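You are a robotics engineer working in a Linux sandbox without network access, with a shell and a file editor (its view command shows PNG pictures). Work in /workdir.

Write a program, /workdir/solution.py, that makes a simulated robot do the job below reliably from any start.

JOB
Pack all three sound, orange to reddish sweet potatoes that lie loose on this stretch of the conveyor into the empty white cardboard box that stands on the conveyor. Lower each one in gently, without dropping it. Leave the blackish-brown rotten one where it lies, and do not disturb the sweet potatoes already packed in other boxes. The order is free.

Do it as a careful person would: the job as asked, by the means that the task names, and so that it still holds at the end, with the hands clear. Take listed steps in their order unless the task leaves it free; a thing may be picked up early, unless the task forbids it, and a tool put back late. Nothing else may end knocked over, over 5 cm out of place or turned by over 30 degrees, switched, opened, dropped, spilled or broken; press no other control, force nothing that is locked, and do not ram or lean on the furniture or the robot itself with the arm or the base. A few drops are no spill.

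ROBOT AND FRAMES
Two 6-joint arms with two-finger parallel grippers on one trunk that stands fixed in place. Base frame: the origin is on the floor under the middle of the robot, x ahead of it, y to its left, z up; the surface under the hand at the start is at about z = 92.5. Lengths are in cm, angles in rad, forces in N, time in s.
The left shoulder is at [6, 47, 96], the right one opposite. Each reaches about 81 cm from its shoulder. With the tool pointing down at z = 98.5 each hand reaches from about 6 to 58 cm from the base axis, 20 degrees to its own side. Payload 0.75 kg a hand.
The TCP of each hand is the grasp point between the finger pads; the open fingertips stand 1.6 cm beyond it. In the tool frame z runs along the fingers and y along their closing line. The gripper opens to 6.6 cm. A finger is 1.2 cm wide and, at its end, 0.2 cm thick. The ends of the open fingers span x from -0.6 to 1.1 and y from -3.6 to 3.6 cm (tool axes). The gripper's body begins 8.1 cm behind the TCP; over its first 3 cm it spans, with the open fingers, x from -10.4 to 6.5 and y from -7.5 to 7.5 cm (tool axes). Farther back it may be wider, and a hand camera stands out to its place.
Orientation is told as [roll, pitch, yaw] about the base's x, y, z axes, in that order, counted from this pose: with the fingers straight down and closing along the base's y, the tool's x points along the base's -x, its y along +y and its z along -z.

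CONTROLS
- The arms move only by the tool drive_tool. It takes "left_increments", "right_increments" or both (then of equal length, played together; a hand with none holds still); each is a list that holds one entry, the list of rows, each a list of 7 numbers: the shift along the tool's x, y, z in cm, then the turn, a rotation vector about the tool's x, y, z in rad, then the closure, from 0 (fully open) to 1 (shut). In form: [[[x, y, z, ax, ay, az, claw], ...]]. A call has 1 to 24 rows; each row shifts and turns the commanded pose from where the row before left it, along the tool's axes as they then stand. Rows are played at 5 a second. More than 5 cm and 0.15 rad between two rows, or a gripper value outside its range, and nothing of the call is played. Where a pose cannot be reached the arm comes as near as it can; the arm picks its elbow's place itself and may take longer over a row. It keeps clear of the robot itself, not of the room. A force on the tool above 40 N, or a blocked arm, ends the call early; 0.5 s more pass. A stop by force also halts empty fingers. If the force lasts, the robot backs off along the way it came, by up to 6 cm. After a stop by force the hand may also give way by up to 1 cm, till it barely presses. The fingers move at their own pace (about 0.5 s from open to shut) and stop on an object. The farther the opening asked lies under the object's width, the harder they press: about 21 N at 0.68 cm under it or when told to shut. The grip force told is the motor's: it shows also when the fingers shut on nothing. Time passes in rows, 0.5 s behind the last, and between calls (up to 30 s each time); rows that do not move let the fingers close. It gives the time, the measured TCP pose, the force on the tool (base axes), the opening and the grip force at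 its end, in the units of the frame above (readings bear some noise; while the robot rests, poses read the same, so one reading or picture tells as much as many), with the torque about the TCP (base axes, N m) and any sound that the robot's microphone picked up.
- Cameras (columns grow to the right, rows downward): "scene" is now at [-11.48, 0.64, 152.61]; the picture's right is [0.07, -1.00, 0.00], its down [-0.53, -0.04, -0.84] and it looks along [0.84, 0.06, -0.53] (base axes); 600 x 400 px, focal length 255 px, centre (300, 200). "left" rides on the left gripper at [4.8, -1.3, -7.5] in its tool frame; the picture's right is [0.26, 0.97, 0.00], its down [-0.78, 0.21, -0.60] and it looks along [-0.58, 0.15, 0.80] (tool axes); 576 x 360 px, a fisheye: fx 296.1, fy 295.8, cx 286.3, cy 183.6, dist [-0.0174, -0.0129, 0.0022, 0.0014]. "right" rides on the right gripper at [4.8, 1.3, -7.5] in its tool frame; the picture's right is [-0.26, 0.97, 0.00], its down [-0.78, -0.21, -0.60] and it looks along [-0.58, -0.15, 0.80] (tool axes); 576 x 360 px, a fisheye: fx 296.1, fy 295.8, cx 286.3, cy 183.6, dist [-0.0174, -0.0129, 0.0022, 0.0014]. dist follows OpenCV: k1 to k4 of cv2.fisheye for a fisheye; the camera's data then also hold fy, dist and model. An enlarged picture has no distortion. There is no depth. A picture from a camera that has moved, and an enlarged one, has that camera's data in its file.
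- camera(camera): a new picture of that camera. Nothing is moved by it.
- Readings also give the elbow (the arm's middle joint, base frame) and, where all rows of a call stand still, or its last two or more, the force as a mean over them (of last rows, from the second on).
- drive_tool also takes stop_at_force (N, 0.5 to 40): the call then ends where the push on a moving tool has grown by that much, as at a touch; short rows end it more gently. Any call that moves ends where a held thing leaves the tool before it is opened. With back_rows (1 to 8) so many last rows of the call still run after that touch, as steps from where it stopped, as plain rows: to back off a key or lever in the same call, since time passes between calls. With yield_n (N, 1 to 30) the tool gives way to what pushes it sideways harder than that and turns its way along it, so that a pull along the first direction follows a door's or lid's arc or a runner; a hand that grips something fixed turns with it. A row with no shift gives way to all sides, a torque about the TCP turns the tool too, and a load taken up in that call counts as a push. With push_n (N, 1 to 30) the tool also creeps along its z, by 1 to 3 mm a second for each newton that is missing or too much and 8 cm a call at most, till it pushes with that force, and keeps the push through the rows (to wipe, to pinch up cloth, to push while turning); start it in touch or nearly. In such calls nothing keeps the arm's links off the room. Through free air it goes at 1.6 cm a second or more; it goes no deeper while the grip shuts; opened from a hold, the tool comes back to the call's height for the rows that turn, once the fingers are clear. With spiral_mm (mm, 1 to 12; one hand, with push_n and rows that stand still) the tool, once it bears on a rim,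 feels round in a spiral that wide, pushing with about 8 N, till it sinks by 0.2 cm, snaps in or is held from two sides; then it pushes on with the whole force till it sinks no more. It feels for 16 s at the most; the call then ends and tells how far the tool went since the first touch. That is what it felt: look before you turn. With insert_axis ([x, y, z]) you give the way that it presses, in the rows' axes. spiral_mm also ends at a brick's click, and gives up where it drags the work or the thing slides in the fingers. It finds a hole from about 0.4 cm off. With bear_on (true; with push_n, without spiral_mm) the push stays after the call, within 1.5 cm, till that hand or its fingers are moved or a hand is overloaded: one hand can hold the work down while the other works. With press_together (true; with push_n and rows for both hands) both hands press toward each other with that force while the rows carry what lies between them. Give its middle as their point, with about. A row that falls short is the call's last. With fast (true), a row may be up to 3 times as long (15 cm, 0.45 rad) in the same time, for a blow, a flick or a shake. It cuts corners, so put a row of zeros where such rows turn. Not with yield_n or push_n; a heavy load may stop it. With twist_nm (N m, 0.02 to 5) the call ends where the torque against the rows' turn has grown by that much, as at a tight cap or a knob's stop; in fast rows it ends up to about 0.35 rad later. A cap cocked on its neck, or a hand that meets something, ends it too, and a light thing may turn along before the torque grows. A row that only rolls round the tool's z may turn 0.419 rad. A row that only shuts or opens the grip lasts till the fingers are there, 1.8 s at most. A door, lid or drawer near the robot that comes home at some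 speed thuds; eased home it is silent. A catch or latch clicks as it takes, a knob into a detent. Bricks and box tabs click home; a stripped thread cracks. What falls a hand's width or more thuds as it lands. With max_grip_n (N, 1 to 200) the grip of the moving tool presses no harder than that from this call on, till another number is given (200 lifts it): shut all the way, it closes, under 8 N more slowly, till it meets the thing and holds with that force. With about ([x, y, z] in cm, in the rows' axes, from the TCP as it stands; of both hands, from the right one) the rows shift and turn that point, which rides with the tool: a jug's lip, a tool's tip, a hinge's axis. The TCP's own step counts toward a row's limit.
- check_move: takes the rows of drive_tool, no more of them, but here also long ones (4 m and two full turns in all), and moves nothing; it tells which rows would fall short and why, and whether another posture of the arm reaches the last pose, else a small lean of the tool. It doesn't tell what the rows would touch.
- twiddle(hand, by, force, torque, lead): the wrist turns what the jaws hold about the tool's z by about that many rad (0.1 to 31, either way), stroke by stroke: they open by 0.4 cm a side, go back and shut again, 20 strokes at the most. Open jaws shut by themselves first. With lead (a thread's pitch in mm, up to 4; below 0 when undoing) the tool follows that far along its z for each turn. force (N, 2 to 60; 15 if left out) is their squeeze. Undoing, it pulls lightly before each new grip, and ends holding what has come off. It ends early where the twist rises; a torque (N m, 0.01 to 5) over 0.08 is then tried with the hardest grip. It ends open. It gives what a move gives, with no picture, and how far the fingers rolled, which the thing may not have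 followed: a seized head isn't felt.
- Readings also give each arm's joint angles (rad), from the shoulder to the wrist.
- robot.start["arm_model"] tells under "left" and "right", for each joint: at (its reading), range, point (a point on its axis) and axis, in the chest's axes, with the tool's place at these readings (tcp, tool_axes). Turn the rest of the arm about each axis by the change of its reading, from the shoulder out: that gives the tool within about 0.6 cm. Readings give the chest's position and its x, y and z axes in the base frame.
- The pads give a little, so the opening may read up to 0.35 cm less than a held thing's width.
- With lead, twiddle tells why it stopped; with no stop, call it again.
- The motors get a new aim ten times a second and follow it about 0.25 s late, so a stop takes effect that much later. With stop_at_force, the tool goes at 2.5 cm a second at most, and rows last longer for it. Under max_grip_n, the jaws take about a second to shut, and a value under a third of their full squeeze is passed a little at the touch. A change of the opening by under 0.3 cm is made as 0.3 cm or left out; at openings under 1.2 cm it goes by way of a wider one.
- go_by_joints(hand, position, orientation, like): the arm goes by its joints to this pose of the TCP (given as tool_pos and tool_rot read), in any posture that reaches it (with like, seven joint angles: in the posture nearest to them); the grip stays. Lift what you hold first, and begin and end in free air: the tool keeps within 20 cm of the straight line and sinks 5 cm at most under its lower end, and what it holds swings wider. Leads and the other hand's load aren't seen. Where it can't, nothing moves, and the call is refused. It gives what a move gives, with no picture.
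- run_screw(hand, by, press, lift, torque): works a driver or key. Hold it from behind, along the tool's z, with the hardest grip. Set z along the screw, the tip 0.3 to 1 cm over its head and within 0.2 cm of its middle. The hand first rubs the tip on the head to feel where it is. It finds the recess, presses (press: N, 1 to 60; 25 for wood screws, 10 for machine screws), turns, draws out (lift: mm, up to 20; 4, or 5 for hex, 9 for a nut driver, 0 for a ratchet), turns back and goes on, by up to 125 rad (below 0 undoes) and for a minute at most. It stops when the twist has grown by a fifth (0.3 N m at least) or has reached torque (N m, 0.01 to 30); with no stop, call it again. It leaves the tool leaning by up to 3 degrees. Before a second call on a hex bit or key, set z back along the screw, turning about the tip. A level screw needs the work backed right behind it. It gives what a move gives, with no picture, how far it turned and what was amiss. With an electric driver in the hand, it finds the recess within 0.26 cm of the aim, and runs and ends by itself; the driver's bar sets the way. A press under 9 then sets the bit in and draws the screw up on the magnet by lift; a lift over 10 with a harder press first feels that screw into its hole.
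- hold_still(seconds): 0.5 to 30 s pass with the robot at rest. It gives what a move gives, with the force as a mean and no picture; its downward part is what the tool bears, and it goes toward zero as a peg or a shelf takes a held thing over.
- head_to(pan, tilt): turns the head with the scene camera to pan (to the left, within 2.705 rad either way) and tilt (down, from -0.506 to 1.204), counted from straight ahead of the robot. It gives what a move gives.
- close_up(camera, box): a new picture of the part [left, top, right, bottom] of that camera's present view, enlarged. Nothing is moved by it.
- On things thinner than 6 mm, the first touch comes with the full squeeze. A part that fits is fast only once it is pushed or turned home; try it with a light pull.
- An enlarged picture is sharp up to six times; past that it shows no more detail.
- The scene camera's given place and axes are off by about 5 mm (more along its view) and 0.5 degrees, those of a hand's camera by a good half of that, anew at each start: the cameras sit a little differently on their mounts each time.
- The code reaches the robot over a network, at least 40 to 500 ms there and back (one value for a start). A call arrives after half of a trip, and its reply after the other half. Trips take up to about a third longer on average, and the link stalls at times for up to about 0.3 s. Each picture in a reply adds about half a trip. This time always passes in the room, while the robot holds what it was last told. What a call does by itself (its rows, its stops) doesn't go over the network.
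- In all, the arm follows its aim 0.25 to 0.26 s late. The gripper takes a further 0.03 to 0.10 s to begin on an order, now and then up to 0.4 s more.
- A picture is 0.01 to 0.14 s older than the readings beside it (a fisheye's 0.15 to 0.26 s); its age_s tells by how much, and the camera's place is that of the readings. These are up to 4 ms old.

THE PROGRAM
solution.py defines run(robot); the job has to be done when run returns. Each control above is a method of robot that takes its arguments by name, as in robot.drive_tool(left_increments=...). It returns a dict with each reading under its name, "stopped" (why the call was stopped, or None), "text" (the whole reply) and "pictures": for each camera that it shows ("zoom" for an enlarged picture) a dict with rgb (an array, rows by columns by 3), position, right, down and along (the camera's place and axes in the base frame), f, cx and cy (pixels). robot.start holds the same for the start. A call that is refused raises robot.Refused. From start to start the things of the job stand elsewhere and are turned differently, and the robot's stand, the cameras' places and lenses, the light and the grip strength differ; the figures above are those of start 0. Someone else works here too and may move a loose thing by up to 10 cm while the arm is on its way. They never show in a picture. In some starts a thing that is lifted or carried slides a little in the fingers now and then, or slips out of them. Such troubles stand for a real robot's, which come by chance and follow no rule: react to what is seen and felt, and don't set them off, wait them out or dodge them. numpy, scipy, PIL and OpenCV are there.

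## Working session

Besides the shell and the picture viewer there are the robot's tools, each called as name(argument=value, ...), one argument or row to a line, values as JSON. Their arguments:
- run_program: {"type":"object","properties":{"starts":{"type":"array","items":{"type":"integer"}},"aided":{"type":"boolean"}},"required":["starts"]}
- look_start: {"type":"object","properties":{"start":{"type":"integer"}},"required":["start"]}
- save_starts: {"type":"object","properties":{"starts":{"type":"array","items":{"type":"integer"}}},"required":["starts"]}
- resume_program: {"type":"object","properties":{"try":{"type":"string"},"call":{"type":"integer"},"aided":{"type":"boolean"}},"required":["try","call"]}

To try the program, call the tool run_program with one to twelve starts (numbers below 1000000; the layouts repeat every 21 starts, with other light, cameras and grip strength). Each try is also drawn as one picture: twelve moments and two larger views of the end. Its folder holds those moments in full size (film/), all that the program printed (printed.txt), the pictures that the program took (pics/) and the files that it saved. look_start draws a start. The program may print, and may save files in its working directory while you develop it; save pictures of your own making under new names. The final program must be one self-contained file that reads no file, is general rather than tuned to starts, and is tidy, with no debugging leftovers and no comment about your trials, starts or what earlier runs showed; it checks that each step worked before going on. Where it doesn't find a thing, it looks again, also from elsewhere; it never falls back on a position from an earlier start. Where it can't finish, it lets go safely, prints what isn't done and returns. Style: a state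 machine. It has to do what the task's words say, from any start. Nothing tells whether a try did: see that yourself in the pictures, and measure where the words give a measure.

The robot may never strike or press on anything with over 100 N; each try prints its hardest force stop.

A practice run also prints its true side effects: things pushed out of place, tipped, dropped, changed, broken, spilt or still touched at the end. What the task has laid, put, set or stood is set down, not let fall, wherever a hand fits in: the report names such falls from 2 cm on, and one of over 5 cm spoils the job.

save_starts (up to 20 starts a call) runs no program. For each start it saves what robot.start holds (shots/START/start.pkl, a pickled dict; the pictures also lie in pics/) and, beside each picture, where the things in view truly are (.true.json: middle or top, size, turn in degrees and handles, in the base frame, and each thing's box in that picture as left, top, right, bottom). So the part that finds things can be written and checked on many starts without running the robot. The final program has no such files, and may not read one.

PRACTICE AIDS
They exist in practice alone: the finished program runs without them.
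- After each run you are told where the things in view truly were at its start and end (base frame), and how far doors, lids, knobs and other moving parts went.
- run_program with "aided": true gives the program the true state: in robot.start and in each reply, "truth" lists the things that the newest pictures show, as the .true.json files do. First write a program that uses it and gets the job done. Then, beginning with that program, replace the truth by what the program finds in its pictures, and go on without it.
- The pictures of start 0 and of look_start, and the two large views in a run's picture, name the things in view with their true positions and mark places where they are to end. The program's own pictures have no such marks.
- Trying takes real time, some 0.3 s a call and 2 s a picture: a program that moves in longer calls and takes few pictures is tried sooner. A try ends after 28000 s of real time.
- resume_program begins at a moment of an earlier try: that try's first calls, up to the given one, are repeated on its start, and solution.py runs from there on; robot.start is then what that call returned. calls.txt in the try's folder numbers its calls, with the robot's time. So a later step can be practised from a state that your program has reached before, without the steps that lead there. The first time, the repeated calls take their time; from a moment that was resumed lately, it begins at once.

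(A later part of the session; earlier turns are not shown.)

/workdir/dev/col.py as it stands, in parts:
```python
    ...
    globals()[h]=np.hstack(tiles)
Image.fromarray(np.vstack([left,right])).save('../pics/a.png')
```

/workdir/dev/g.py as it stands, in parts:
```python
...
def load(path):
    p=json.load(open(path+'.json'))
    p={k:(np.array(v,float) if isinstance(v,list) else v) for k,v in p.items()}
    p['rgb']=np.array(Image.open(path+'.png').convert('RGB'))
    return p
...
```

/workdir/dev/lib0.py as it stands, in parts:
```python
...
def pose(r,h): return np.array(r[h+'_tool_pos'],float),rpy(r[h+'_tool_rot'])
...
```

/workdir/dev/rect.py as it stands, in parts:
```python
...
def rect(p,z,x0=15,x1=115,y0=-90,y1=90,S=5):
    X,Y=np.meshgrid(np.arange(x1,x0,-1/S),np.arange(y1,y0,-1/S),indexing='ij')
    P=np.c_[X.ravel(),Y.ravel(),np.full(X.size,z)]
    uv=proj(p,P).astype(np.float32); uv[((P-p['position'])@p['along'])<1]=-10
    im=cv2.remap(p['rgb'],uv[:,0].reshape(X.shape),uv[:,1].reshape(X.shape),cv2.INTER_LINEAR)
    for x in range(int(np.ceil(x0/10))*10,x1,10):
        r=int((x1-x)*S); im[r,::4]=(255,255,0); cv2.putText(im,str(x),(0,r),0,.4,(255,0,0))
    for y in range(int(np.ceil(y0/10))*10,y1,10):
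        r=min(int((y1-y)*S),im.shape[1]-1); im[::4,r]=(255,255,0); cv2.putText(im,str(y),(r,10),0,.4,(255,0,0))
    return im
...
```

View /workdir/pics/a.png

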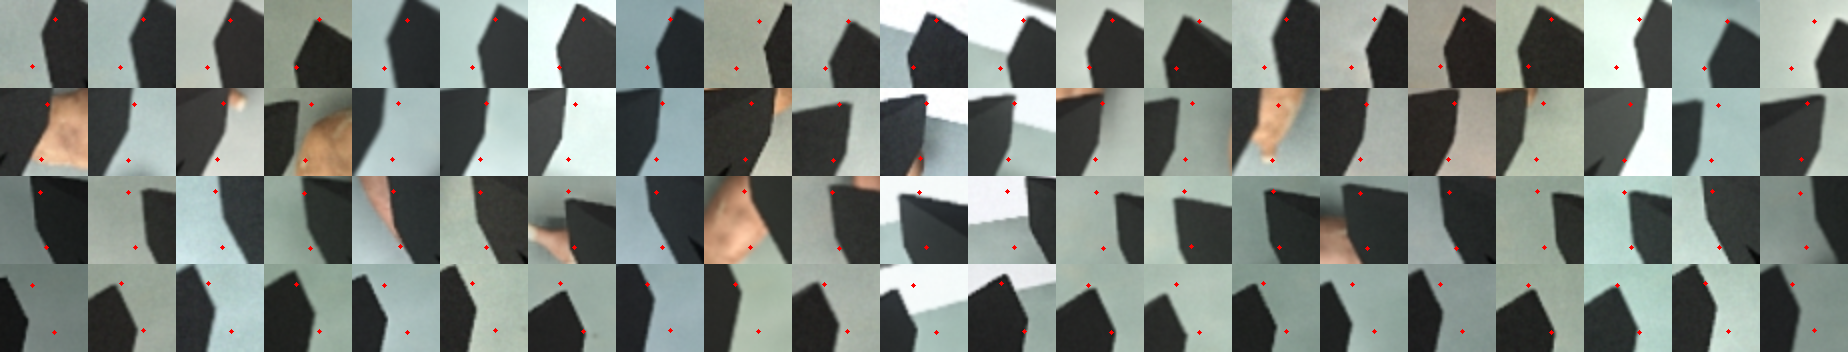

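```bash
cd /workdir/dev && cat > p1_head.py <<'EOF'
"""Pack the three sound sweet potatoes from the conveyor into the empty box.

The scene camera finds the conveyor, the box and the potatoes.  The camera of
the picking hand then guides the fingers onto each potato.  Grasps, places in
the box and the ways between them are chosen against a model of the gripper and
of what stands round it.  Lengths are in cm, angles in rad, in the base frame.
"""
import itertools
from dataclasses import dataclass, replace

import cv2
import numpy as np
from scipy import ndimage
from scipy.optimize import least_squares, minimize
from scipy.spatial.transform import Rotation

POTATO_COUNT = 3
SIDES = {"left": 1.0, "right": -1.0}

# The conveyor runs along y.  Its parts are placed from the inner face of the near rail.
BELT_Z = 92.5
BELT_WIDTH = 68.0
STRETCH = 66.0
RAIL_HEIGHT, RAIL_WIDTH = 5.5, 3.0
CORD_OFFSET, CORD_RADIUS = 23.7, 0.55
DIVIDER_OFFSET, DIVIDER_HEIGHT = 29.7, 4.3

# The box: half sizes, wall height, and the slope at which it rides on the cord.
BOX_HALF = np.array([15.0, 20.0])
BOX_INNER = np.array([13.6, 19.3])
BOX_HEIGHT, BOX_TAB, BOX_POST, BOX_FLOOR, BOX_SLOPE = 13.0, 1.3, 3.5, 0.5, 0.047

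# The gripper, in its tool frame.
FULL_OPENING = 6.6
TIP_REACH = 1.6
TOOL_DOWN = np.diag([-1.0, 1.0, -1.0])
UP = np.array([0.0, 0.0, 1.0])

# A potato's height over its width.
FLATNESS = 0.84


def turn(vectors):
    """Rotation matrices from rotation vectors."""
    return Rotation.from_rotvec(vectors).as_matrix()


def turn_between(start, end):
    """Rotation vector, in the axes of start, that leads from start to end."""
    return Rotation.from_matrix(start.T @ end).as_rotvec()


def heading(yaw):
    return np.stack([np.cos(yaw), np.sin(yaw), np.zeros_like(yaw)], -1)


def grid(*axes):
    """All combinations of the values on the axes, one to a row."""
    return np.stack(np.meshgrid(*axes, indexing="ij"), -1).reshape(-1, len(axes)).astype(float)


def span(low, high, step):
    return np.linspace(low, high, int(np.ceil((high - low) / step - 1e-9)) + 1)


# ---------------------------------------------------------------- things


@dataclass
class Potato:
    centre: np.ndarray
    yaw: float
    length: float
    width: float
    shade: float = 0.0
    whole: bool = True

    @property
    def axis(self):
        return heading(self.yaw)

    def distance(self, points):
        offset = points - self.centre
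        reach = max(self.length - self.width, 0.0) / 2
        along = np.clip(offset @ self.axis, -reach, reach)
        return np.linalg.norm(offset - along[..., None] * self.axis, axis=-1) - self.width / 2


@dataclass
class Box:
    x: float
    y: float
    yaw: float

    @property
    def frame(self):
        """Origin (the middle of the underside) and axes."""
        origin = np.array([self.x, self.y, BELT_Z + BOX_SLOPE * BOX_HALF[0]])
        return origin, turn([0.0, -BOX_SLOPE, 0.0]) @ turn([0.0, 0.0, self.yaw])

    def local(self, points):
        origin, axes = self.frame
        return (points - origin) @ axes

    def world(self, points):
        origin, axes = self.frame
        return points @ axes.T + origin

    def contains(self, points):
        return np.all(np.abs(self.local(points)[..., :2]) < BOX_HALF, axis=-1)

    def floor_z(self, points):
        return points[..., 2] - self.local(points)[..., 2] + BOX_FLOOR

    def wall_distance(self, points):
        local = self.local(points)
        a, b = np.abs(local[..., 0]), np.abs(local[..., 1])
        outside = np.hypot(np.maximum(a - BOX_HALF[0], 0), np.maximum(b - BOX_HALF[1], 0))
        to_post = (BOX_INNER.sum() - BOX_POST - a - b) / np.sqrt(2)
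        inside = np.minimum(np.minimum(BOX_INNER[0] - a, BOX_INNER[1] - b), to_post)
        above = local[..., 2] - BOX_HEIGHT - BOX_TAB * (a < 7.0)
        return np.hypot(np.maximum(outside, inside), np.maximum(above, 0))

    def hides(self, eye, points, grow):
        """Whether the box, grown by so much, stands between the eye and each point."""
        start = self.local(eye)
        way = self.local(points) - start
        way = np.where(np.abs(way) < 1e-9, 1e-9, way)
        low = (np.append(-BOX_HALF - grow, -2.0) - start) / way
        high = (np.append(BOX_HALF + grow, BOX_HEIGHT + grow) - start) / way
        enter, leave = np.minimum(low, high).max(-1), np.maximum(low, high).min(-1)
        return (enter < leave) & (enter < 1) & (leave > 0)

    def shows(self, eye, points, shrink):
        """Whether each point is seen through the open top, so far from the rim."""
        start, local = self.local(eye), self.local(points)
        share = (start[2] - BOX_HEIGHT) / (start[2] - local[..., 2:])
        at_rim = np.abs(start + np.maximum(share, 0) * (local - start))[..., :2]
        clear = np.all(at_rim < BOX_INNER - shrink, -1) & (at_rim.sum(-1) < BOX_INNER.sum() - BOX_POST - shrink)
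        return clear & self.contains(points)


EOF
cat > p2_vision.py <<'EOF'
# ---------------------------------------------------------------- vision


class View:
    """A picture with its camera.  Tones are log(R/G), log(B/G) and log(G)."""

    def __init__(self, picture):
        self.eye = np.array(picture["position"], float)
        self.axes = np.array([picture[k] for k in ("right", "down", "along")], float).T
        self.focal = np.array([picture["f"], picture.get("fy", picture["f"])], float)
        self.middle = np.array([picture["cx"], picture["cy"]], float) - 0.5
        self.dist = picture["dist"] if picture.get("model") == "fisheye" else None
        logs = np.log(cv2.GaussianBlur(np.asarray(picture["rgb"], np.float32), (0, 0), 0.8) + 4.0)
        self.tones = np.dstack([logs[..., 0] - logs[..., 1], logs[..., 2] - logs[..., 1], logs[..., 1]])
        self.covered = np.zeros(logs.shape[:2], np.float32)

    def pixels(self, points):
        seen = (points - self.eye) @ self.axes
        off_axis = np.linalg.norm(seen[..., :2], axis=-1) + 1e-9
        angle = np.arctan2(off_axis, seen[..., 2])
        if self.dist is None:
            radius = np.tan(np.minimum(angle, 1.5))
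        else:
            angle = np.minimum(angle, 1.5)
            radius = angle * (1 + sum(k * angle ** (2 * i + 2) for i, k in enumerate(self.dist)))
        return self.middle + self.focal * seen[..., :2] * (radius / off_axis)[..., None]

    def sample(self, image, points):
        """The image's values at these points; NaN where they are out of view."""
        pixels = self.pixels(points)
        return ndimage.map_coordinates(image, [pixels[..., 1], pixels[..., 0]], order=1, cval=np.nan)

    def tones_at(self, points):
        tones = np.stack([self.sample(self.tones[..., i], points) for i in range(3)], -1)
        tones[self.sample(self.covered, points) > 0] = np.nan
        return tones

    def belt_tone(self):
        """The belt's colour: that of the greener part of what is lit at its level."""
        ground = grid(span(30, 95, 1.5), span(-STRETCH, STRETCH, 1.5), [BELT_Z])
        tones = self.tones_at(ground)
        tones = tones[np.isfinite(tones[:, 0])]
        tones = tones[tones[:, 2] > np.percentile(tones[:, 2], 80) - 0.6]
        return np.median(tones[tones[:, 0] < np.percentile(tones[:, 0], 10) + 0.06], axis=0)

    def balance(self, tone):
        """Count all tones from the belt's, which removes the colour cast."""
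        self.tones = self.tones - tone.astype(np.float32)
        red, blue, light = self.tones.transpose(2, 0, 1)
        off_green = np.maximum(red + 0.5 * blue, red - 0.08)
        self.green = np.clip((0.11 - off_green) / 0.09, 0, 1) * (light > -1.1)
        return self


def orangeness(tones):
    return tones[..., 0] - 0.7 * tones[..., 1]


def edge_contrast(view, image, bright, dark):
    """Mean step of the image from the dark points to the bright ones, along the last list."""
    return np.nan_to_num(view.sample(image, bright) - view.sample(image, dark)).mean(-1)


def find_rail(view, side):
    """x of the near rail's inner edge, where the belt's green ends, on one side; or None."""
    xs = span(15.0, 55.0, 0.1)
    edge = grid(xs, side * span(24.0, 56.0, 1.0), [BELT_Z + RAIL_HEIGHT]).reshape(len(xs), -1, 3)
    score = np.mean([edge_contrast(view, view.green, edge + [d, 0, 0], edge - [d, 0, 0])
                     for d in (0.3, 0.7, 1.5, 2.5)], axis=0)
    return float(xs[score.argmax()]) if score.max() > 0.3 else None


def find_box(view, guess=None):
    """Fit the box's outline against the belt; None if nothing like it is in view."""
    short, long = BOX_HALF
    outline = [(x, s * long, BOX_HEIGHT, 0, s, 0) for s in (1, -1) for x in (*span(-14, -7, 1), *span(7, 14, 1))]
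    outline += [(short, s * y, BOX_HEIGHT, 0.7, 0, 0.5) for s in (1, -1) for y in span(8, 19, 1)]
    outline += [(-short, s * long, z, 0, s, 0) for s in (1, -1) for z in span(7, 12.5, 0.7)]
    points, normals = np.hsplit(np.array(outline, float), 2)

    def score(poses, gaps):
        spins = turn([0.0, -BOX_SLOPE, 0.0]) @ turn(poses[:, 2:] * UP)
        origins = np.c_[poses[:, :2], np.full(len(poses), BELT_Z + BOX_SLOPE * short)]
        edge = points @ spins.transpose(0, 2, 1) + origins[:, None]
        out = normals @ spins.transpose(0, 2, 1)
        return np.mean([edge_contrast(view, view.green, edge + g * out, edge - g * out) for g in gaps], axis=0)

    near = (guess.x, guess.y, 14.0) if guess else (52.0, 0.0, 26.0)
    poses = grid(span(near[0] - 16, near[0] + 16, 2), span(near[1] - near[2], near[1] + near[2], 2),
                 span(-0.6, 0.6, 0.1))
    best = poses[score(poses, (1.5, 3.0)).argmax()]
    for gaps, size in (((0.7, 1.5), 1.0), ((0.25, 0.5, 0.8), 0.3)):
        simplex = best + np.vstack([np.zeros(3), np.diag([size, size, size / 20])])
        fit = minimize(lambda pose: -score(pose[None], gaps)[0], best, method="Nelder-Mead",
                       options={"initial_simplex": simplex, "xatol": 0.01, "fatol": 1e-3})
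        best = fit.x
    return Box(*best) if -fit.fun > 0.3 else None


def find_potatoes(view, region, level, cell, allowed):
    """Potatoes in a region (x0, x1, y0, y1), from a top view on the plane of their middles.

    allowed(points) tells where on that plane a potato can be seen at all.
    """
    xs, ys = np.arange(region[0], region[1], cell), np.arange(region[2], region[3], cell)
    points = grid(xs, ys, [level]).reshape(len(xs), len(ys), 3)
    tones = view.tones_at(points)
    visible = np.isfinite(tones[..., 0]) & allowed(points)
    tones = np.nan_to_num(tones)
    mask = visible & (orangeness(tones) > 0.24) & (tones[..., 0] > 0.16) & (tones[..., 2] > -1.5)
    mask = ndimage.binary_fill_holes(mask)
    depth = ndimage.distance_transform_edt(mask) * cell
    bodies, count = ndimage.label(ndimage.distance_transform_edt(depth < 0.55) * cell <= 0.55)
    blind = ndimage.distance_transform_edt(np.pad(visible, 1))[1:-1, 1:-1] * cell < 0.3 + cell
    found = []
    for label in range(1, count + 1 if (depth >= 0.55).any() else 0):
        for body in split_touching(bodies == label, depth, cell):
            if body.sum() * cell ** 2 >= 3.0:
                potato = measure_potato(points[body], view.eye)
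                around = visible & ~mask & (ndimage.distance_transform_edt(~body) * cell < 5.0)
                ground = np.median(tones[around, 2]) if around.any() else 0.0
                potato.shade = float(np.percentile(tones[body, 2] + tones[body, 0], 60) - ground)
                potato.whole = (body & blind).sum() * cell ** 2 < 0.3
                found.append(potato)
    return found


def split_touching(body, depth, cell):
    """Part a blob at its waists into one piece for each thick core."""
    cores, count = ndimage.label(body & (depth > 1.3))
    kept = [i for i in range(1, count + 1) if (cores == i).sum() * cell ** 2 > 1.5]
    if len(kept) < 2:
        return [body]
    nearest = ndimage.distance_transform_edt(~np.isin(cores, kept), return_distances=False, return_indices=True)
    return [body & (cores[tuple(nearest)] == i) for i in kept]


def measure_potato(points, eye):
    """The lying ellipsoid whose shadow, as cast from the eye, has these points' moments."""
    centre = points.mean(0)
    slant = (centre - eye)[:2] / (centre - eye)[2]
    spread = 4 * np.cov(points[:, :2].T)
    half_height = 1.8
    for _ in range(3):
        squares, directions = np.linalg.eigh(spread - half_height ** 2 * np.outer(slant, slant))
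        half_width, half_length = np.sqrt(np.maximum(squares, 1.0))
        half_height = (half_height + np.clip(FLATNESS * half_width, 1.4, 2.2)) / 2
    yaw = float(np.arctan2(directions[1, 1], directions[0, 1]))
    return Potato(centre, yaw, 2 * float(half_length), 2 * float(half_width))


EOF
cat p1_head.py p2_vision.py > core.py
cat > t1.py <<'EOF'
from core import *
import pickle,json,time
np.set_printoptions(precision=1,suppress=True,linewidth=200)
for s in range(21):
    d=pickle.load(open(f'../shots/{s}/start.pkl','rb'));T=json.load(open(f'../shots/{s}/pics/000_scene.true.json'))['things']
    t0=time.time()
    v=View(d['pictures']['scene']);v.balance(v.belt_tone())
    tb=[t for t in T if 'box' in t['name']][0]['centre'];xr=tb[0]-15.2
    rail=[find_rail(v,k) for k in (1,-1)];b=find_box(v)
    o=f'{s:2d} rail {np.array(rail)-xr} box {np.array([b.x-tb[0],b.y-tb[1],np.degrees(b.yaw)])}'
    P=find_potatoes(v,(min(rail),min(rail)+BELT_WIDTH,-STRETCH,STRETCH),BELT_Z+1.8,.25,lambda p:~b.hides(v.eye,p,.8))
    for p in P:
        t=min(T,key=lambda t:np.linalg.norm(p.centre-t['centre']))
        e=(np.degrees(p.yaw)-t['yaw']+90)%180-90
        o+=f" |{t['name'][0]} {(p.centre-t['centre'])[:2]} {e:.0f} {p.length:.1f}x{p.width:.1f} {p.shade:.2f}{'' if p.whole else '*'}"
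    print(o,f'{time.time()-t0:.1f}s')
EOF
python3 t1.py
```

```text
 0 rail [-0.2  0.8] box [ 0.8 -0.2  1.1] |s [-0.7  0.1] 0 7.8x4.6 0.21 |s [ 0.7 -1. ] 1 13.6x3.9 0.17 |s [ 0.4 -0.6] 3 8.0x4.7 0.38* |r [-0.6  0.1] -2 7.8x2.8 -0.40 0.6s
 1 rail [0.1 0. ] box [0.4 0.3 0.5] |s [-0.5  0.6] 1 7.5x4.7 0.35 |s [0.5 0.3] 3 8.0x4.7 0.50* |s [-0.5  0.1] -0 13.5x3.7 0.15 0.5s
 2 rail [0.3 0.5] box [ 0.8 -0.1  0.1] |s [1.5 0.5] 24 6.4x2.0 0.22 |s [-0.7 -0.2] 1 13.2x3.8 0.27 |s [ 0.8 -0.3] 3 8.0x4.5 0.35* |r [ 0.4 -0.1] 5 7.1x2.5 -0.17* 0.5s
 3 rail [0.2 0.4] box [ 0.7 -0.9  0. ] |s [ 1.1 -1.1] 1 12.2x3.9 0.22 |s [ 0.3 -1.6] 1 7.8x4.4 0.16 |s [ 0.6 -1.4] 9 8.0x4.6 0.34* |r [ 0.9 -1.1] -24 4.6x2.0 -0.15* 0.5s
 4 rail [0.9 1.1] box [ 1.5 -0.3  0.4] |s [ 0.2 -0.6] 1 13.5x3.8 0.16 |s [ 0.3 -0.3] -1 7.5x4.5 0.25 |s [ 1.4 -0.7] 7 7.7x4.6 0.31* |r [0.1 2. ] 2 2.0x2.0 -0.44* |r [ 2.1 -1.1] -8 4.8x2.0 -0.18* 0.5s
 5 rail [0.  0.9] box [0.9 0.  0.7] |s [0.6 0.4] -1 7.4x4.6 0.25* |s [0.3 0.3] 1 13.6x3.7 0.13 |s [ 0.6 -0.5] 3 8.0x4.5 0.40* |r [-0.5  0.2] -8 7.4x3.8 -0.22 0.5s
 6 rail [-1.3 -1.4] box [-1.  -0.3  0.3] |s [-2.6 -1.9] -12 8.7x3.4 0.14* |s [-1.1 -0.8] -0 7.5x4.4 0.25 |s [-0.8 -0.7] 1 8.1x4.5 0.43 |r [-1.8 -0.1] -1 7.6x2.0 -0.32 0.5s
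 7 rail [-1.1 -0.6] box [-0.7 -0.7  0.2] |s [-1.  -0.7] -2 12.0x3.8 0.09* |s [-1.4 -0.3] 1 7.6x4.6 0.27 |s [-0.9 -1. ] 12 7.6x4.6 0.40* 0.4s
 8 rail [-0.6 -0.3] box [-0.1 -0.2  0.6] |s [-0.2 -0.9] -1 8.1x3.8 0.19 |s [-0.8 -0.1] -2 11.9x3.8 0.25 |s [-0.3 -0.6] 9 7.8x4.6 0.37* |r [-2.1 -0.8] 1 7.2x3.8 -0.12 0.4s
 9 rail [-0.   0.8] box [0.9 0.  0.7] |s [-0.2  0.6] -16 5.2x4.2 0.09* |s [1.4 0. ] -0 14.0x3.8 0.18 |s [0.3 0.4] 27 7.3x4.1 0.29* |r [-0.1  0.1] -4 7.6x3.4 -0.30 0.4s
10 rail [0.4 0. ] box [0.8 0.4 3.1] |s [0.2 1.3] -6 7.9x4.3 0.16 |s [-0.1  0.4] 0 13.5x3.9 0.13 |s [1.2 0.8] 14 7.7x4.8 0.34* 0.4s
11 rail [0.8 1. ] box [1.4 0.6 1.1] |s [0.3 0.3] 1 11.5x4.0 0.23 |s [1.2 0.5] 1 7.8x4.4 0.26 |s [1.5 0.6] 6 8.0x4.7 0.38* |r [3.7 1.6] 83 2.8x2.0 -0.22* 0.4s
12 rail [-0.4 -1.3] box [-1.4  0.8 -0.1] |s [-0.5 -0.2] -22 6.6x4.1 0.23 |s [-1.5  1.2] 1 12.8x3.8 0.32 |s [-0.6 -0.4] 7 7.6x4.5 0.36* 0.4s
13 rail [0.9 0.7] box [ 1.4 -0.8  0.5] |s [-0.1 -1.3] 0 12.7x3.9 0.13 |s [ 0.3 -0.7] 2 7.7x4.7 0.29 |s [ 1.2 -0.3] 22 7.3x4.2 0.32* |r [ 0.3 -0.4] -3 8.5x3.8 -0.23 0.4s
14 rail [0.6 0.7] box [1.1 0.8 0.8] |s [0.7 1.3] -11 5.6x4.7 0.24 |s [0.5 0.3] 1 13.2x3.8 0.25 |s [1.3 1. ] 10 8.0x4.6 0.37* 0.4s
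15 rail [ 0.3 -0.1] box [ 0.4 -0.4  0.2] |s [-0.2 -1.3] 2 7.7x4.3 0.27 |s [-0.7  0.7] 0 13.1x3.7 0.22 |s [ 0.3 -1.2] 2 8.1x4.8 0.42* |r [-1.2 -1.3] 17 6.1x2.4 -0.14* 0.4s
16 rail [-0.8 -0.2] box [-0.3 -0.6  0.2] |s [-0.6 -1.2] 0 7.7x4.5 0.18 |s [ 0.  -0.5] 1 13.7x3.8 0.16 |s [-0.5 -1. ] 7 7.8x4.6 0.32* 0.4s
17 rail [0.1 0.4] box [0.9 1.1 0.7] |s [0.3 1.9] -9 8.2x3.7 0.17 |s [0.5 0.2] 1 13.5x4.4 0.19 |s [0.8 2. ] 27 7.4x4.0 0.34* 0.4s
18 rail [1.2 0.5] box [ 1.6 -0.2  0.4] |s [1.  0.6] -3 7.9x4.5 0.17 |s [0.5 0. ] -2 13.3x3.8 0.23* |s [ 2.1 -0.2] 1 8.2x4.7 0.38* |r [ 2.8 -0.2] 0 7.7x3.7 -0.23 0.4s
19 rail [-1.2 -0.3] box [-0.8  0.   0.8] |s [-1.1 -0.2] -12 6.1x3.8 0.18* |s [-1.4 -0.3] 3 12.9x3.8 0.16 |s [-1.1 -0.4] 19 7.7x4.4 0.29* 0.4s
20 rail [-0.1  0. ] box [0.3 0.1 0.3] |s [0.  0.2] -13 5.5x4.6 0.23 |s [ 0.5 -1.4] 4 10.4x4.0 0.32* |s [ 0.4 -0.2] 0 8.0x4.6 0.44 |r [0.3 0.1] -3 7.4x3.6 -0.21 0.4s
```

```bash
cd /workdir/dev && cat > t2.py <<'EOF'
from core import *
from lib0 import pose
import pickle
np.set_printoptions(precision=2,suppress=True,linewidth=200)
D=[]
for s in range(21):
    d=pickle.load(open(f'../shots/{s}/start.pkl','rb'))
    for h in SIDES:
        v=View(d['pictures'][h]);P,R=pose(d,h);D.append((s,h,v,P,R))
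def edges(m):
    x0,x1,yi,yo,sx0,sx1,sy,syi=m
    E=[]
    for s in (1,-1):
        a,b=np.array([x0,s*yi,1.6]),np.array([x1,s*yi,1.6]);c=np.array([x1,s*yo,1.6])
        E+=[(a,b,[0,0,1],6),(a,a+3*np.array([-sx0,s*syi,-1]),[-1,-s*.6,0],12),(c,c+3*np.array([sx1,s*sy,-1]),[1,s*.3,0],12)]
    pts=np.vstack([np.linspace(a,b,n+2)[1:-1] for a,b,_,n in E]);out=np.vstack([np.tile(o,(n,1)) for a,b,o,n in E]).astype(float)
    # outward normal: across the edge and across the ray
    return pts,out,np.vstack([np.tile(b-a,(n,1)) for a,b,o,n in E])
def sc(v,P,R,m,sh,g):
    pts,out,tan=edges(m);eye=R.T@(v.eye-P)
    n=np.cross(tan,pts-eye);n/=np.linalg.norm(n,axis=1)[:,None];n*=np.sign((n*out).sum(1))[:,None]
    q=pts-sh[:,None]
    L=v.tones[...,2]
    return np.mean([np.clip(np.nan_to_num(v.sample(L,(q+k*n)@R.T+P)-v.sample(L,(q-k*n)@R.T+P)),-.8,.8).mean(-1) for k in g],0)
def cal(v,P,R,m):
    b=np.zeros(3)
    for r,st,g in [(.6,.15,(.1,.25)),(.15,.05,(.05,.1)),(.05,.025,(.03,.06))]:
        S=b+grid(*[span(-r,r,st)]*3);k=sc(v,P,R,m,S,g);b=S[k.argmax()]
    return b,k.max()
m=np.array([-.45,.65,3.5,3.65,.35,.35,.4,0.0])
for it in range(4):
    C=[cal(v,P,R,m) for s,h,v,P,R in D];S=np.array([c[0] for c in C])
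    print(m,'mean',S[0::2].mean(0),S[1::2].mean(0),'sd',S.std(0),'score',np.mean([c[1] for c in C]),min(c[1] for c in C))
    S0=S-S.mean(0)*[1,0,1]
    f=lambda m:-np.mean([sc(v,P,R,m,sh[None],(.04,.1))[0] for (s,h,v,P,R),sh in zip(D,S0)])
    m=minimize(f,m,method='Nelder-Mead',options=dict(initial_simplex=m+np.vstack([np.zeros(8),.08*np.eye(8)]),maxfev=400)).x
ims=[]
for (s,h,v,P,R),sh in list(zip(D,S))[20:24]:
    im=pickle.load(open(f'../shots/{s}/start.pkl','rb'))['pictures'][h]['rgb'].copy()
    for u in v.pixels((edges(m)[0]-sh)@R.T+P): cv2.circle(im,tuple(np.round(u).astype(int)),1,(255,0,0),-1)
    ims.append(im[60:260,80:500])
from PIL import Image
Image.fromarray(np.hstack(ims)).save('../pics/a.png')
EOF
time python3 t2.py
```

```text
[-0.45  0.65  3.5   3.65  0.35  0.35  0.4   0.  ] mean [ 0.   -0.05  0.14] [0.   0.15 0.25] sd [0.27 0.2  0.28] score 0.3044733 0.28274533
[-0.16  0.61  3.24  4.03  0.5   0.24  0.32  0.19] mean [-0.06  0.03  0.12] [-0.06  0.05  0.26] sd [0.25 0.18 0.22] score 0.7349247 0.6964442
[-0.18  0.6   3.32  4.09  0.38  0.28  0.18  0.1 ] mean [ 0.    0.03 -0.07] [-0.01  0.05  0.09] sd [0.24 0.18 0.22] score 0.7625516 0.72354496
[-0.19  0.7   3.32  3.78  0.36  0.24  0.33  0.1 ] mean [ 0.    0.03 -0.07] [-0.    0.05  0.09] sd [0.24 0.18 0.22] score 0.7651898 0.72474456
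real	0m35.302s
user	0m35.288s
sys	0m0.191s
```

View /workdir/pics/a.png

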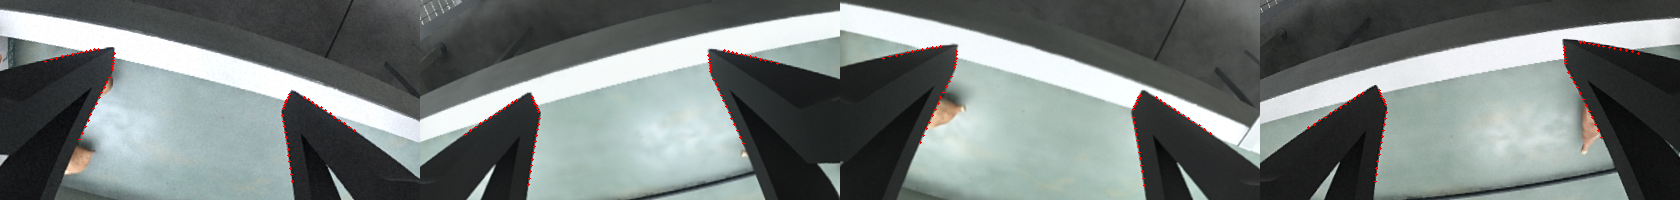

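```bash
cd /workdir/dev && cat > p3_plan.py <<'EOF'
# ---------------------------------------------------------------- planning


class Linkage:
    """One arm's kinematics, elbow up.

    Its angles are the swing, the upper arm's and the forearm's lean from the
    vertical, and the three angles of the wrist.
    """

    def __init__(self, start, hand):
        model = start["arm_model"][hand]
        chain = np.array([model["point"][1], model["point"][3], model["point"][5], model["tcp"]], float)
        self.shoulder = np.array(start["chest position"]) + chain[0] @ np.array(start["chest axes"])
        self.upper, self.fore, self.tool = np.linalg.norm(np.diff(chain, axis=0), axis=1)
        self.bend_limit = model["range"][5][1] - 0.1
        self.roll_limit = model["range"][6][1] - 0.15

    def angles(self, positions, rotations):
        wrist = positions - self.tool * rotations[..., 2] - self.shoulder
        reach = np.linalg.norm(wrist, axis=-1)
        swing = np.arctan2(wrist[..., 1], wrist[..., 0])
        lean = np.arccos(wrist[..., 2] / reach)

        def corner(near, far):
            return np.arccos(np.clip((near ** 2 + reach ** 2 - far ** 2) / (2 * near * reach), -1, 1))

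        upper, fore = lean - corner(self.upper, self.fore), lean + corner(self.fore, self.upper)
        rest = np.swapaxes(self.forearm_axes(swing, fore), -1, -2) @ rotations
        return np.stack([swing, upper, fore, np.arctan2(rest[..., 1, 2], rest[..., 0, 2]),
                         np.arccos(np.clip(rest[..., 2, 2], -1, 1)),
                         np.arctan2(rest[..., 2, 1], -rest[..., 2, 0])], -1)

    def allows(self, angles, spare=0.0):
        """Whether the arm can stand so, with some rad to spare."""
        return ((angles[..., 2] - angles[..., 1] > 0.3 + 2 * spare)
                & (angles[..., 4] > 0.3) & (angles[..., 4] < self.bend_limit - spare)
                & (np.abs(angles[..., 3]) < 1.6) & (np.abs(angles[..., 5]) < self.roll_limit - spare))

    def forearm_axes(self, swing, fore):
        return euler("ZY", np.stack([swing, fore], -1))

    def pose(self, angles):
        forearm = self.forearm_axes(angles[..., 0], angles[..., 2])
        rotations = forearm @ euler("ZYZ", angles[..., 3:])
        upper = self.forearm_axes(angles[..., 0], angles[..., 1])[..., 2]
        positions = self.shoulder + self.upper * upper + self.fore * forearm[..., 2] + self.tool * rotations[..., 2]
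        return positions, rotations

    def raised(self, angles, lift):
        """The same posture, swung up about the shoulder."""
        return angles - np.asarray(lift)[..., None] * np.array([0, 1, 1, 0, 0, 0])

    def outward_lean(self, positions, lean):
        """Rotations that point a hanging tool away from the shoulder."""
        out = (positions - self.shoulder) * [1, 1, 0]
        return turn(np.cross(out / np.linalg.norm(out, axis=-1, keepdims=True), UP) * np.asarray(lean)[..., None])


def euler(order, angles):
    flat = Rotation.from_euler(order, angles.reshape(-1, len(order))).as_matrix()
    return flat.reshape(angles.shape[:-1] + (3, 3))


def finger_points():
    """Points on one shut finger's surface, the four of its tip first."""
    points = []
    for back in (*span(0.0, 6.0, 0.75), 7.0, 8.8):
        flare = min(back, 6.0)
        points += itertools.product((-0.25 - 0.37 * flare, 0.75 + 0.33 * flare),
                                    (0.08 * flare, 0.3 + 0.38 * flare), (TIP_REACH - back,))
    return np.array(points)


FINGER = finger_points()
BODY = np.vstack([
    grid([-1.9, 1.9], span(-7.5, 7.5, 1.5), [-7.3, -9.6]),
    grid([3.2, 4.8, 6.5], [-2.6, 0.0, 2.6], [-7.3]),
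    [(x, y, z) for x, z in ((-3.3, -8.4), (-4.8, -11.6), (-6.4, -11.4), (-8.3, -10.5), (-10.3, -9.6), (-11.3, -11.7))
     for y in (-2.2, 0.0, 2.2)],
    [(3.8 * np.cos(a), 3.8 * np.sin(a), z) for a in span(0, 5.5, 0.8) for z in (-14.0, -17.0, -20.0, -23.0)],
])


def both_fingers(opening, points=FINGER):
    """Tool-frame points of the two fingers at one opening, or at each of several."""
    one = points + np.asarray(opening)[..., None, None] / 2 * np.array([0.0, 1.0, 0.0])
    return np.concatenate([one, one * [1, -1, 1]], axis=-2)


def placed(points, positions, rotations):
    """Tool-frame points in the base frame, for each pose."""
    return points @ np.swapaxes(rotations, -1, -2) + positions[..., None, :]


@dataclass
class Load:
    """A potato in the fingers, in the tool frame."""

    centre: np.ndarray
    axis: np.ndarray
    length: float
    width: float

    @property
    def points(self):
        along = np.linspace(-1, 1, 9)[:, None, None]
        side = np.array([0.0, 1.0, 0.0])
        under = np.cross(self.axis, side)
        ring = np.array([side, -side, under, -under]) * self.width / 2 * np.sqrt(1 - along ** 2)
        return (self.centre + along * self.axis * (self.length / 2 + 0.7) + ring).reshape(-1, 3)


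@dataclass
class Room:
    """What the hand has to keep off."""

    rail: float
    box: Box
    potatoes: list

    def ground_z(self, points):
        on_cord = np.abs(points[..., 0] - self.rail - CORD_OFFSET) < CORD_RADIUS + 0.35
        return np.where(self.box.contains(points), self.box.floor_z(points), BELT_Z + 2 * CORD_RADIUS * on_cord)

    def clearance(self, points):
        """Least distance from anything but the ground, along the last list of points."""
        x, y, z = np.moveaxis(points, -1, 0)
        gaps = [self.box.wall_distance(points) - 1.0,
                corner_distance(np.abs(x - self.rail + RAIL_WIDTH / 2) - RAIL_WIDTH / 2, z - BELT_Z - RAIL_HEIGHT)]
        divider = corner_distance(np.abs(x - self.rail - DIVIDER_OFFSET) - 0.5, z - BELT_Z - DIVIDER_HEIGHT)
        gaps.append(np.where(y > self.box.y + BOX_HALF[1], divider, np.inf))
        gaps += [potato.distance(points) - 0.2 for potato in self.potatoes]
        return np.min(gaps, axis=(0, -1))

    def hand_clearance(self, linkage, angles, carried):
        """Clearance of forearm, gripper and the carried tool-frame points in each posture."""
        positions, rotations = linkage.pose(angles)
        body = placed(BODY, positions, rotations)
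        forearm = linkage.forearm_axes(angles[..., 0], angles[..., 2])
        link = placed(grid([3.0], [-2.0, 2.0], span(-20.0, -4.0, 2.0)),
                      positions - linkage.tool * rotations[..., 2], forearm)
        gap = self.clearance(np.concatenate([body, link, placed(carried, positions, rotations)], axis=-2))
        return np.minimum(gap, body[..., 2].min(-1) - BELT_Z - 2.5)


def corner_distance(beside, above):
    """Signed distance from a block, given the offsets from its side and its top."""
    inside = np.minimum(np.maximum(beside, above), 0)
    return np.hypot(np.maximum(beside, 0), np.maximum(above, 0)) + inside


def lack(value, wanted, scale):
    """A cost that grows as a value falls short of what is wanted."""
    return (np.maximum(wanted - value, 0) / scale) ** 2


def cheapest(costs, further_costs):
    """Index and total of the best candidate; the further costs are worked out only as needed."""
    order = [i for i in np.argsort(costs) if np.isfinite(costs[i])]
    best, least = None, np.inf
    for first in range(0, len(order), 100):
        chunk = np.array(order[first:first + 100])
        if costs[chunk[0]] >= least:
            break
        totals = costs[chunk] + further_costs(chunk)
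        if totals.min() < least:
            best, least = chunk[totals.argmin()], float(totals.min())
    return best, least


@dataclass
class Grasp:
    position: np.ndarray
    rotation: np.ndarray
    opening: float
    sink: float
    depth: float
    load: Load
    cost: float


PAD = np.array([0.25, 0.0, 0.0])
TIP_GAP = 0.25
APPROACH = 8.0


def plan_grasp(linkage, room, potato, like=None):
    """The best way to take a potato across its waist; None if there is none.

    With like, the tool's rotation is kept near that one.
    """
    flip, skew, pitch, roll, jaws = grid([0, np.pi], span(-0.4, 0.4, 0.2), span(-0.7, 0.7, 0.14),
                                         span(-0.6, 0.6, 0.075), range(4)).T
    rotations = euler("ZXYZ", np.stack([potato.yaw + flip, roll, pitch, skew], -1)) @ TOOL_DOWN
    needed = potato.width / np.cos(skew) + np.abs(np.tan(skew))
    free = np.maximum(FULL_OPENING - needed, 0.2)
    narrow = np.minimum(free / 2, 0.45)
    gap_plus = np.choose(jaws.astype(int), [free / 2, narrow, narrow, np.minimum(free - narrow, 1.0)])
    gap_minus = np.choose(jaws.astype(int), [free / 2, narrow, np.minimum(free - narrow, 1.0), narrow])
    opening = np.minimum(needed + gap_plus + gap_minus, FULL_OPENING)
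    level = potato.centre - rotations @ PAD + rotations[..., 1] * ((gap_plus - gap_minus) / 2)[:, None]

    def standoff(width):
        """How far back along the tool its tips come to stand just over the ground."""
        tips = placed(both_fingers(width, FINGER[:4]), level, rotations)
        steps = span(0.0, 2.0, 0.1)[:, None, None, None]
        tips = tips - steps * rotations[:, None, :, 2]
        clear = (tips[..., 2] - room.ground_z(tips)).min(-1) >= TIP_GAP
        return np.where(clear.any(0), steps.ravel()[clear.argmax(0)], np.inf)

    back_shut = standoff(np.minimum(needed + 0.3, opening))
    back_open = np.minimum(np.maximum(standoff(opening), back_shut), 3.0)
    back_shut = np.minimum(back_shut, back_open)
    depth = (TIP_REACH - back_shut) * np.cos(pitch)
    positions = level - back_open[:, None] * rotations[..., 2]
    way = positions - span(0.0, APPROACH, 2.0)[:, None, None] * rotations[..., 2]
    angles = linkage.angles(way, np.broadcast_to(rotations, way.shape + (3,)))
    costs = ((roll / 0.5) ** 2 + (pitch / 0.5) ** 2 + (skew / 0.25) ** 2 + lack(depth, 1.3, 0.5)
             + lack(TIP_REACH - back_open, 0.5, 0.4) + 0.6 * lack(gap_plus, 1.0, 0.6) + 0.6 * lack(gap_minus, 1.0, 0.6)
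             + 0.1 * np.abs(angles[0, :, 5]))
    if like is not None:
        costs += 0.6 * Rotation.from_matrix(like.T @ rotations).magnitude()
    costs[~linkage.allows(angles, 0.06 if like is None else 0.02).all(0) | (depth < 0.1)] = np.inf

    def crowding(chunk):
        gap = room.hand_clearance(linkage, angles[:, chunk], both_fingers(opening[chunk])).min(0)
        return np.where(gap > -0.7, lack(gap, 0.9, 0.45), np.inf)

    best, cost = cheapest(costs, crowding)
    if best is None:
        return None
    axis = rotations[best].T @ potato.axis * [1, 0, 1]
    load = Load(PAD + back_shut[best] * UP, axis / np.linalg.norm(axis), potato.length, potato.width)
    return Grasp(positions[best], rotations[best], float(opening[best]), float(back_open[best] - back_shut[best]),
                 float(depth[best]), load, cost)


@dataclass
class Place:
    angles: np.ndarray
    lift: float
    cost: float


def release_opening(load):
    return min(load.width + 1.2, FULL_OPENING)


def plan_place(linkage, room, load, spots, spot_costs):
    """The best posture for laying the load down on one of the spots, reached by an arc from above."""
    spot, yaw, lean = grid(range(len(spots)), span(-np.pi, np.pi, np.pi / 12)[1:], span(-0.3, 0.7, 0.1)).T
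    centres = spots[spot.astype(int)]
    rotations = linkage.outward_lean(centres, lean) @ turn(yaw[:, None] * UP) @ TOOL_DOWN
    half_height = FLATNESS * load.width / 2
    slope = (rotations @ load.axis)[:, 2]
    underside = np.hypot(0.45 * load.length * slope, half_height * np.sqrt(1 - slope ** 2))
    tips = (both_fingers(release_opening(load), FINGER[:4]) - load.centre) @ rotations.transpose(0, 2, 1)
    height = np.maximum(underside, -tips[..., 2].min(-1))
    centres[:, 2] = room.ground_z(centres) + height
    angles = linkage.angles(centres - rotations @ load.centre, rotations)
    costs = (spot_costs[spot.astype(int)] + ((height - half_height) / 0.45) ** 2 + (lean / 0.6) ** 2
             + (rotations[:, 2, 1] / 0.35) ** 2 + 0.1 * np.abs(angles[:, 5]))
    costs[~linkage.allows(angles, 0.05)] = np.inf
    carried = np.vstack([both_fingers(release_opening(load)), load.points])
    radius = np.linalg.norm(centres - linkage.shoulder, axis=-1)
    lifts = (BOX_HEIGHT + 6.0) / radius

    def crowding(chunk):
        arc = linkage.raised(angles[chunk], np.array([0, 0.08, 0.17, 0.27, 0.4, 0.55, 0.7])[:, None] * lifts[chunk])
        gap = room.hand_clearance(linkage, arc, carried).min(0)
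        return np.where(gap > 0.0, lack(gap, 1.8, 0.6), np.inf)

    best, cost = cheapest(costs, crowding)
    return None if best is None else Place(angles[best], float(lifts[best]), cost)


def plan_packing(linkage, room, load):
    """A place on the box's floor, well away from its walls and the potatoes in it."""
    spots = room.box.world(grid(span(-8.0, 6.0, 1.5), span(-13.5, 13.5, 1.5), [2.0]))
    spots = spots[np.linalg.norm(spots - linkage.shoulder, axis=-1) < linkage.upper + linkage.fore + 12.0]
    if len(spots) == 0:
        return None
    gaps = np.array([room.clearance(spot[None]) for spot in spots])
    costs = np.where(gaps > load.width / 2, lack(gaps, load.width / 2 + 4.0, 3.0), np.inf)
    return plan_place(linkage, room, load, spots, costs)


def plan_look(linkage, room, target, rotation, distance):
    """A free posture, turned much like rotation, from which the hand's camera sees the target."""
    lean, nearer, aside = grid(span(-0.5, 0.7, 0.1), [0.0, 2.0, 4.0, -3.0], [3.5, 1.0]).T
    rotations = linkage.outward_lean(target, lean) @ rotation
    offsets = np.c_[aside, np.zeros_like(lean), nearer - distance]
    positions = target + (rotations @ offsets[..., None])[..., 0]
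    angles = linkage.angles(positions, rotations)
    costs = (lean / 0.2) ** 2 + (nearer / 3.0) ** 2 + lack(aside, 3.5, 3.0)
    costs[~linkage.allows(angles)] = np.inf
    eyes = positions + rotations @ np.array([4.8, 0.0, -7.5])
    ring = target + 4.5 * heading(span(0.0, 5.5, 0.8))

    def hindrance(chunk):
        gap = room.hand_clearance(linkage, angles[chunk], both_fingers(FULL_OPENING))
        if room.box.contains(target):
            hidden = [1 - room.box.shows(eye, ring, 0.0).mean() for eye in eyes[chunk]]
        else:
            hidden = [room.box.hides(eye, ring, 0.0).mean() for eye in eyes[chunk]]
        return np.where(gap > 0.5, lack(gap, 2.0, 1.0) + 6.0 * np.array(hidden), np.inf)

    best, _ = cheapest(costs, hindrance)
    return None if best is None else angles[best]


def plan_way(linkage, room, start, end, carried):
    """Postures from start to end, arched as high as it takes to keep clear."""
    share = np.linspace(0, 1, 60)
    best, least = None, np.inf
    for lift, haste in itertools.product((0.0, 0.05, 0.1, 0.17, 0.25, 0.35, 0.5), (1.0, 0.4, 2.5)):
        rise = np.sin(np.pi * share)
        progress = (share ** haste if haste >= 1 else 1 - (1 - share) ** (1 / haste))[:, None]
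        way = linkage.raised(start + progress * (end - start), lift * rise)
        gaps = room.hand_clearance(linkage, way, carried)
        positions = linkage.pose(way)[0]
        wanted = np.minimum(2.5, np.minimum(gaps[0] + 0.3 * np.linalg.norm(positions - positions[0], axis=1),
                                            gaps[-1] + 0.3 * np.linalg.norm(positions - positions[-1], axis=1)))
        cost = 3.0 * lift + 0.1 * (haste != 1.0) + lack(gaps - wanted, 0.0, 0.5).max()
        if cost < least:
            best, least = way, cost
        if least <= 3.0 * lift + 0.05:
            break
    return best if least < 12.0 else None


EOF
cat p1_head.py p2_vision.py p3_plan.py > core.py
cat > t3.py <<'EOF'
from core import *
import pickle,json,time,sys
np.set_printoptions(precision=1,suppress=True,linewidth=200)
def truth(s):
    T=json.load(open(f'../shots/{s}/pics/000_scene.true.json'))['things']
    tb=[t for t in T if 'box' in t['name']][0]['centre']
    P=[Potato(np.array(t['centre']),np.radians(t['yaw']),t['size'][0]-1,t['size'][1]) for t in T if t['name']=='sweet potato']
    return tb[0]-15.2,Box(tb[0]+.3,tb[1],0),P
if __name__=='__main__':
  for s in range(21):
    d=pickle.load(open(f'../shots/{s}/start.pkl','rb'));xr,box,P=truth(s)
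    L={h:Linkage(d,h) for h in SIDES};done=[]
    P.sort(key=lambda p:-p.centre[1])
    for i,p in enumerate(P):
        l=L['left' if p.centre[1]>box.y else 'right'];room=Room(xr,box,P[i+1:]+done)
        t0=time.time();g=plan_grasp(l,room,p);t1=time.time()
        if g is None: print(s,p.centre,'NO GRASP');continue
        a=l.angles(g.position,g.rotation);gap=room.hand_clearance(l,a,both_fingers(g.opening))
        o=f'{s:2d} {p.centre[:2]} c{g.cost:.1f} pit{np.degrees(np.arcsin(g.load.axis[2])):.0f} rol{np.degrees(np.arcsin(g.rotation[2,1])):.0f} sk{np.degrees(np.arcsin(g.rotation[:,1]@p.axis)):.0f} o{g.opening:.1f} d{g.depth:.1f} s{g.sink:.1f} g{gap:.1f}'
        lk=plan_look(l,room,p.centre,g.rotation,15.)
        if lk is None:o+=' NOLOOK'
        pl=plan_packing(l,room,g.load);t2=time.time()
        if pl is None: print(o,'NO PLACE');continue
        pos,R=l.pose(pl.angles);ax=R@g.load.axis
        done.append(Potato(pos+R@g.load.centre,np.arctan2(ax[1],ax[0]),p.length,p.width))
        w=plan_way(l,room,l.angles(g.position-8*g.rotation[:,2],g.rotation),l.raised(pl.angles,pl.lift),np.vstack([both_fingers(p.width),g.load.points]))
        print(o,f'| c{pl.cost:.1f} {box.local(pos)[:2]} lean{np.degrees(np.arccos(-R[2,2])):.0f} tilt{np.degrees(np.arcsin(ax[2])):.0f}',None if w is None else f'z{l.pose(w)[0][:,2].max():.0f}',f'{t1-t0:.1f} {t2-t1:.1f}')
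EOF
time python3 t3.py
```

```text
Traceback (most recent call last):
  File "/workdir/dev/t3.py", line 16, in <module>
    t0=time.time();g=plan_grasp(l,room,p);t1=time.time()
                     ~~~~~~~~~~^^^^^^^^^^
  File "/workdir/dev/core.py", line 488, in plan_grasp
    rotations = euler("ZXYZ", np.stack([potato.yaw + flip, roll, pitch, skew], -1)) @ TOOL_DOWN
                ~~~~~^^^^^^^^^^^^^^^^^^^^^^^^^^^^^^^^^^^^^^^^^^^^^^^^^^^^^^^^^^^^^^
  File "/workdir/dev/core.py", line 354, in euler
    flat = Rotation.from_euler(order, angles.reshape(-1, len(order))).as_matrix()
           ~~~~~~~~~~~~~~~~~~~^^^^^^^^^^^^^^^^^^^^^^^^^^^^^^^^^^^^^^^
  File "scipy/spatial/transform/_rotation.pyx", line 1413, in scipy.spatial.transform._rotation.Rotation.from_euler
ValueError: Expected axis specification to be a non-empty string of upto 3 characters, got ZXYZ

real	0m1.074s
user	0m0.851s
sys	0m0.180s
```

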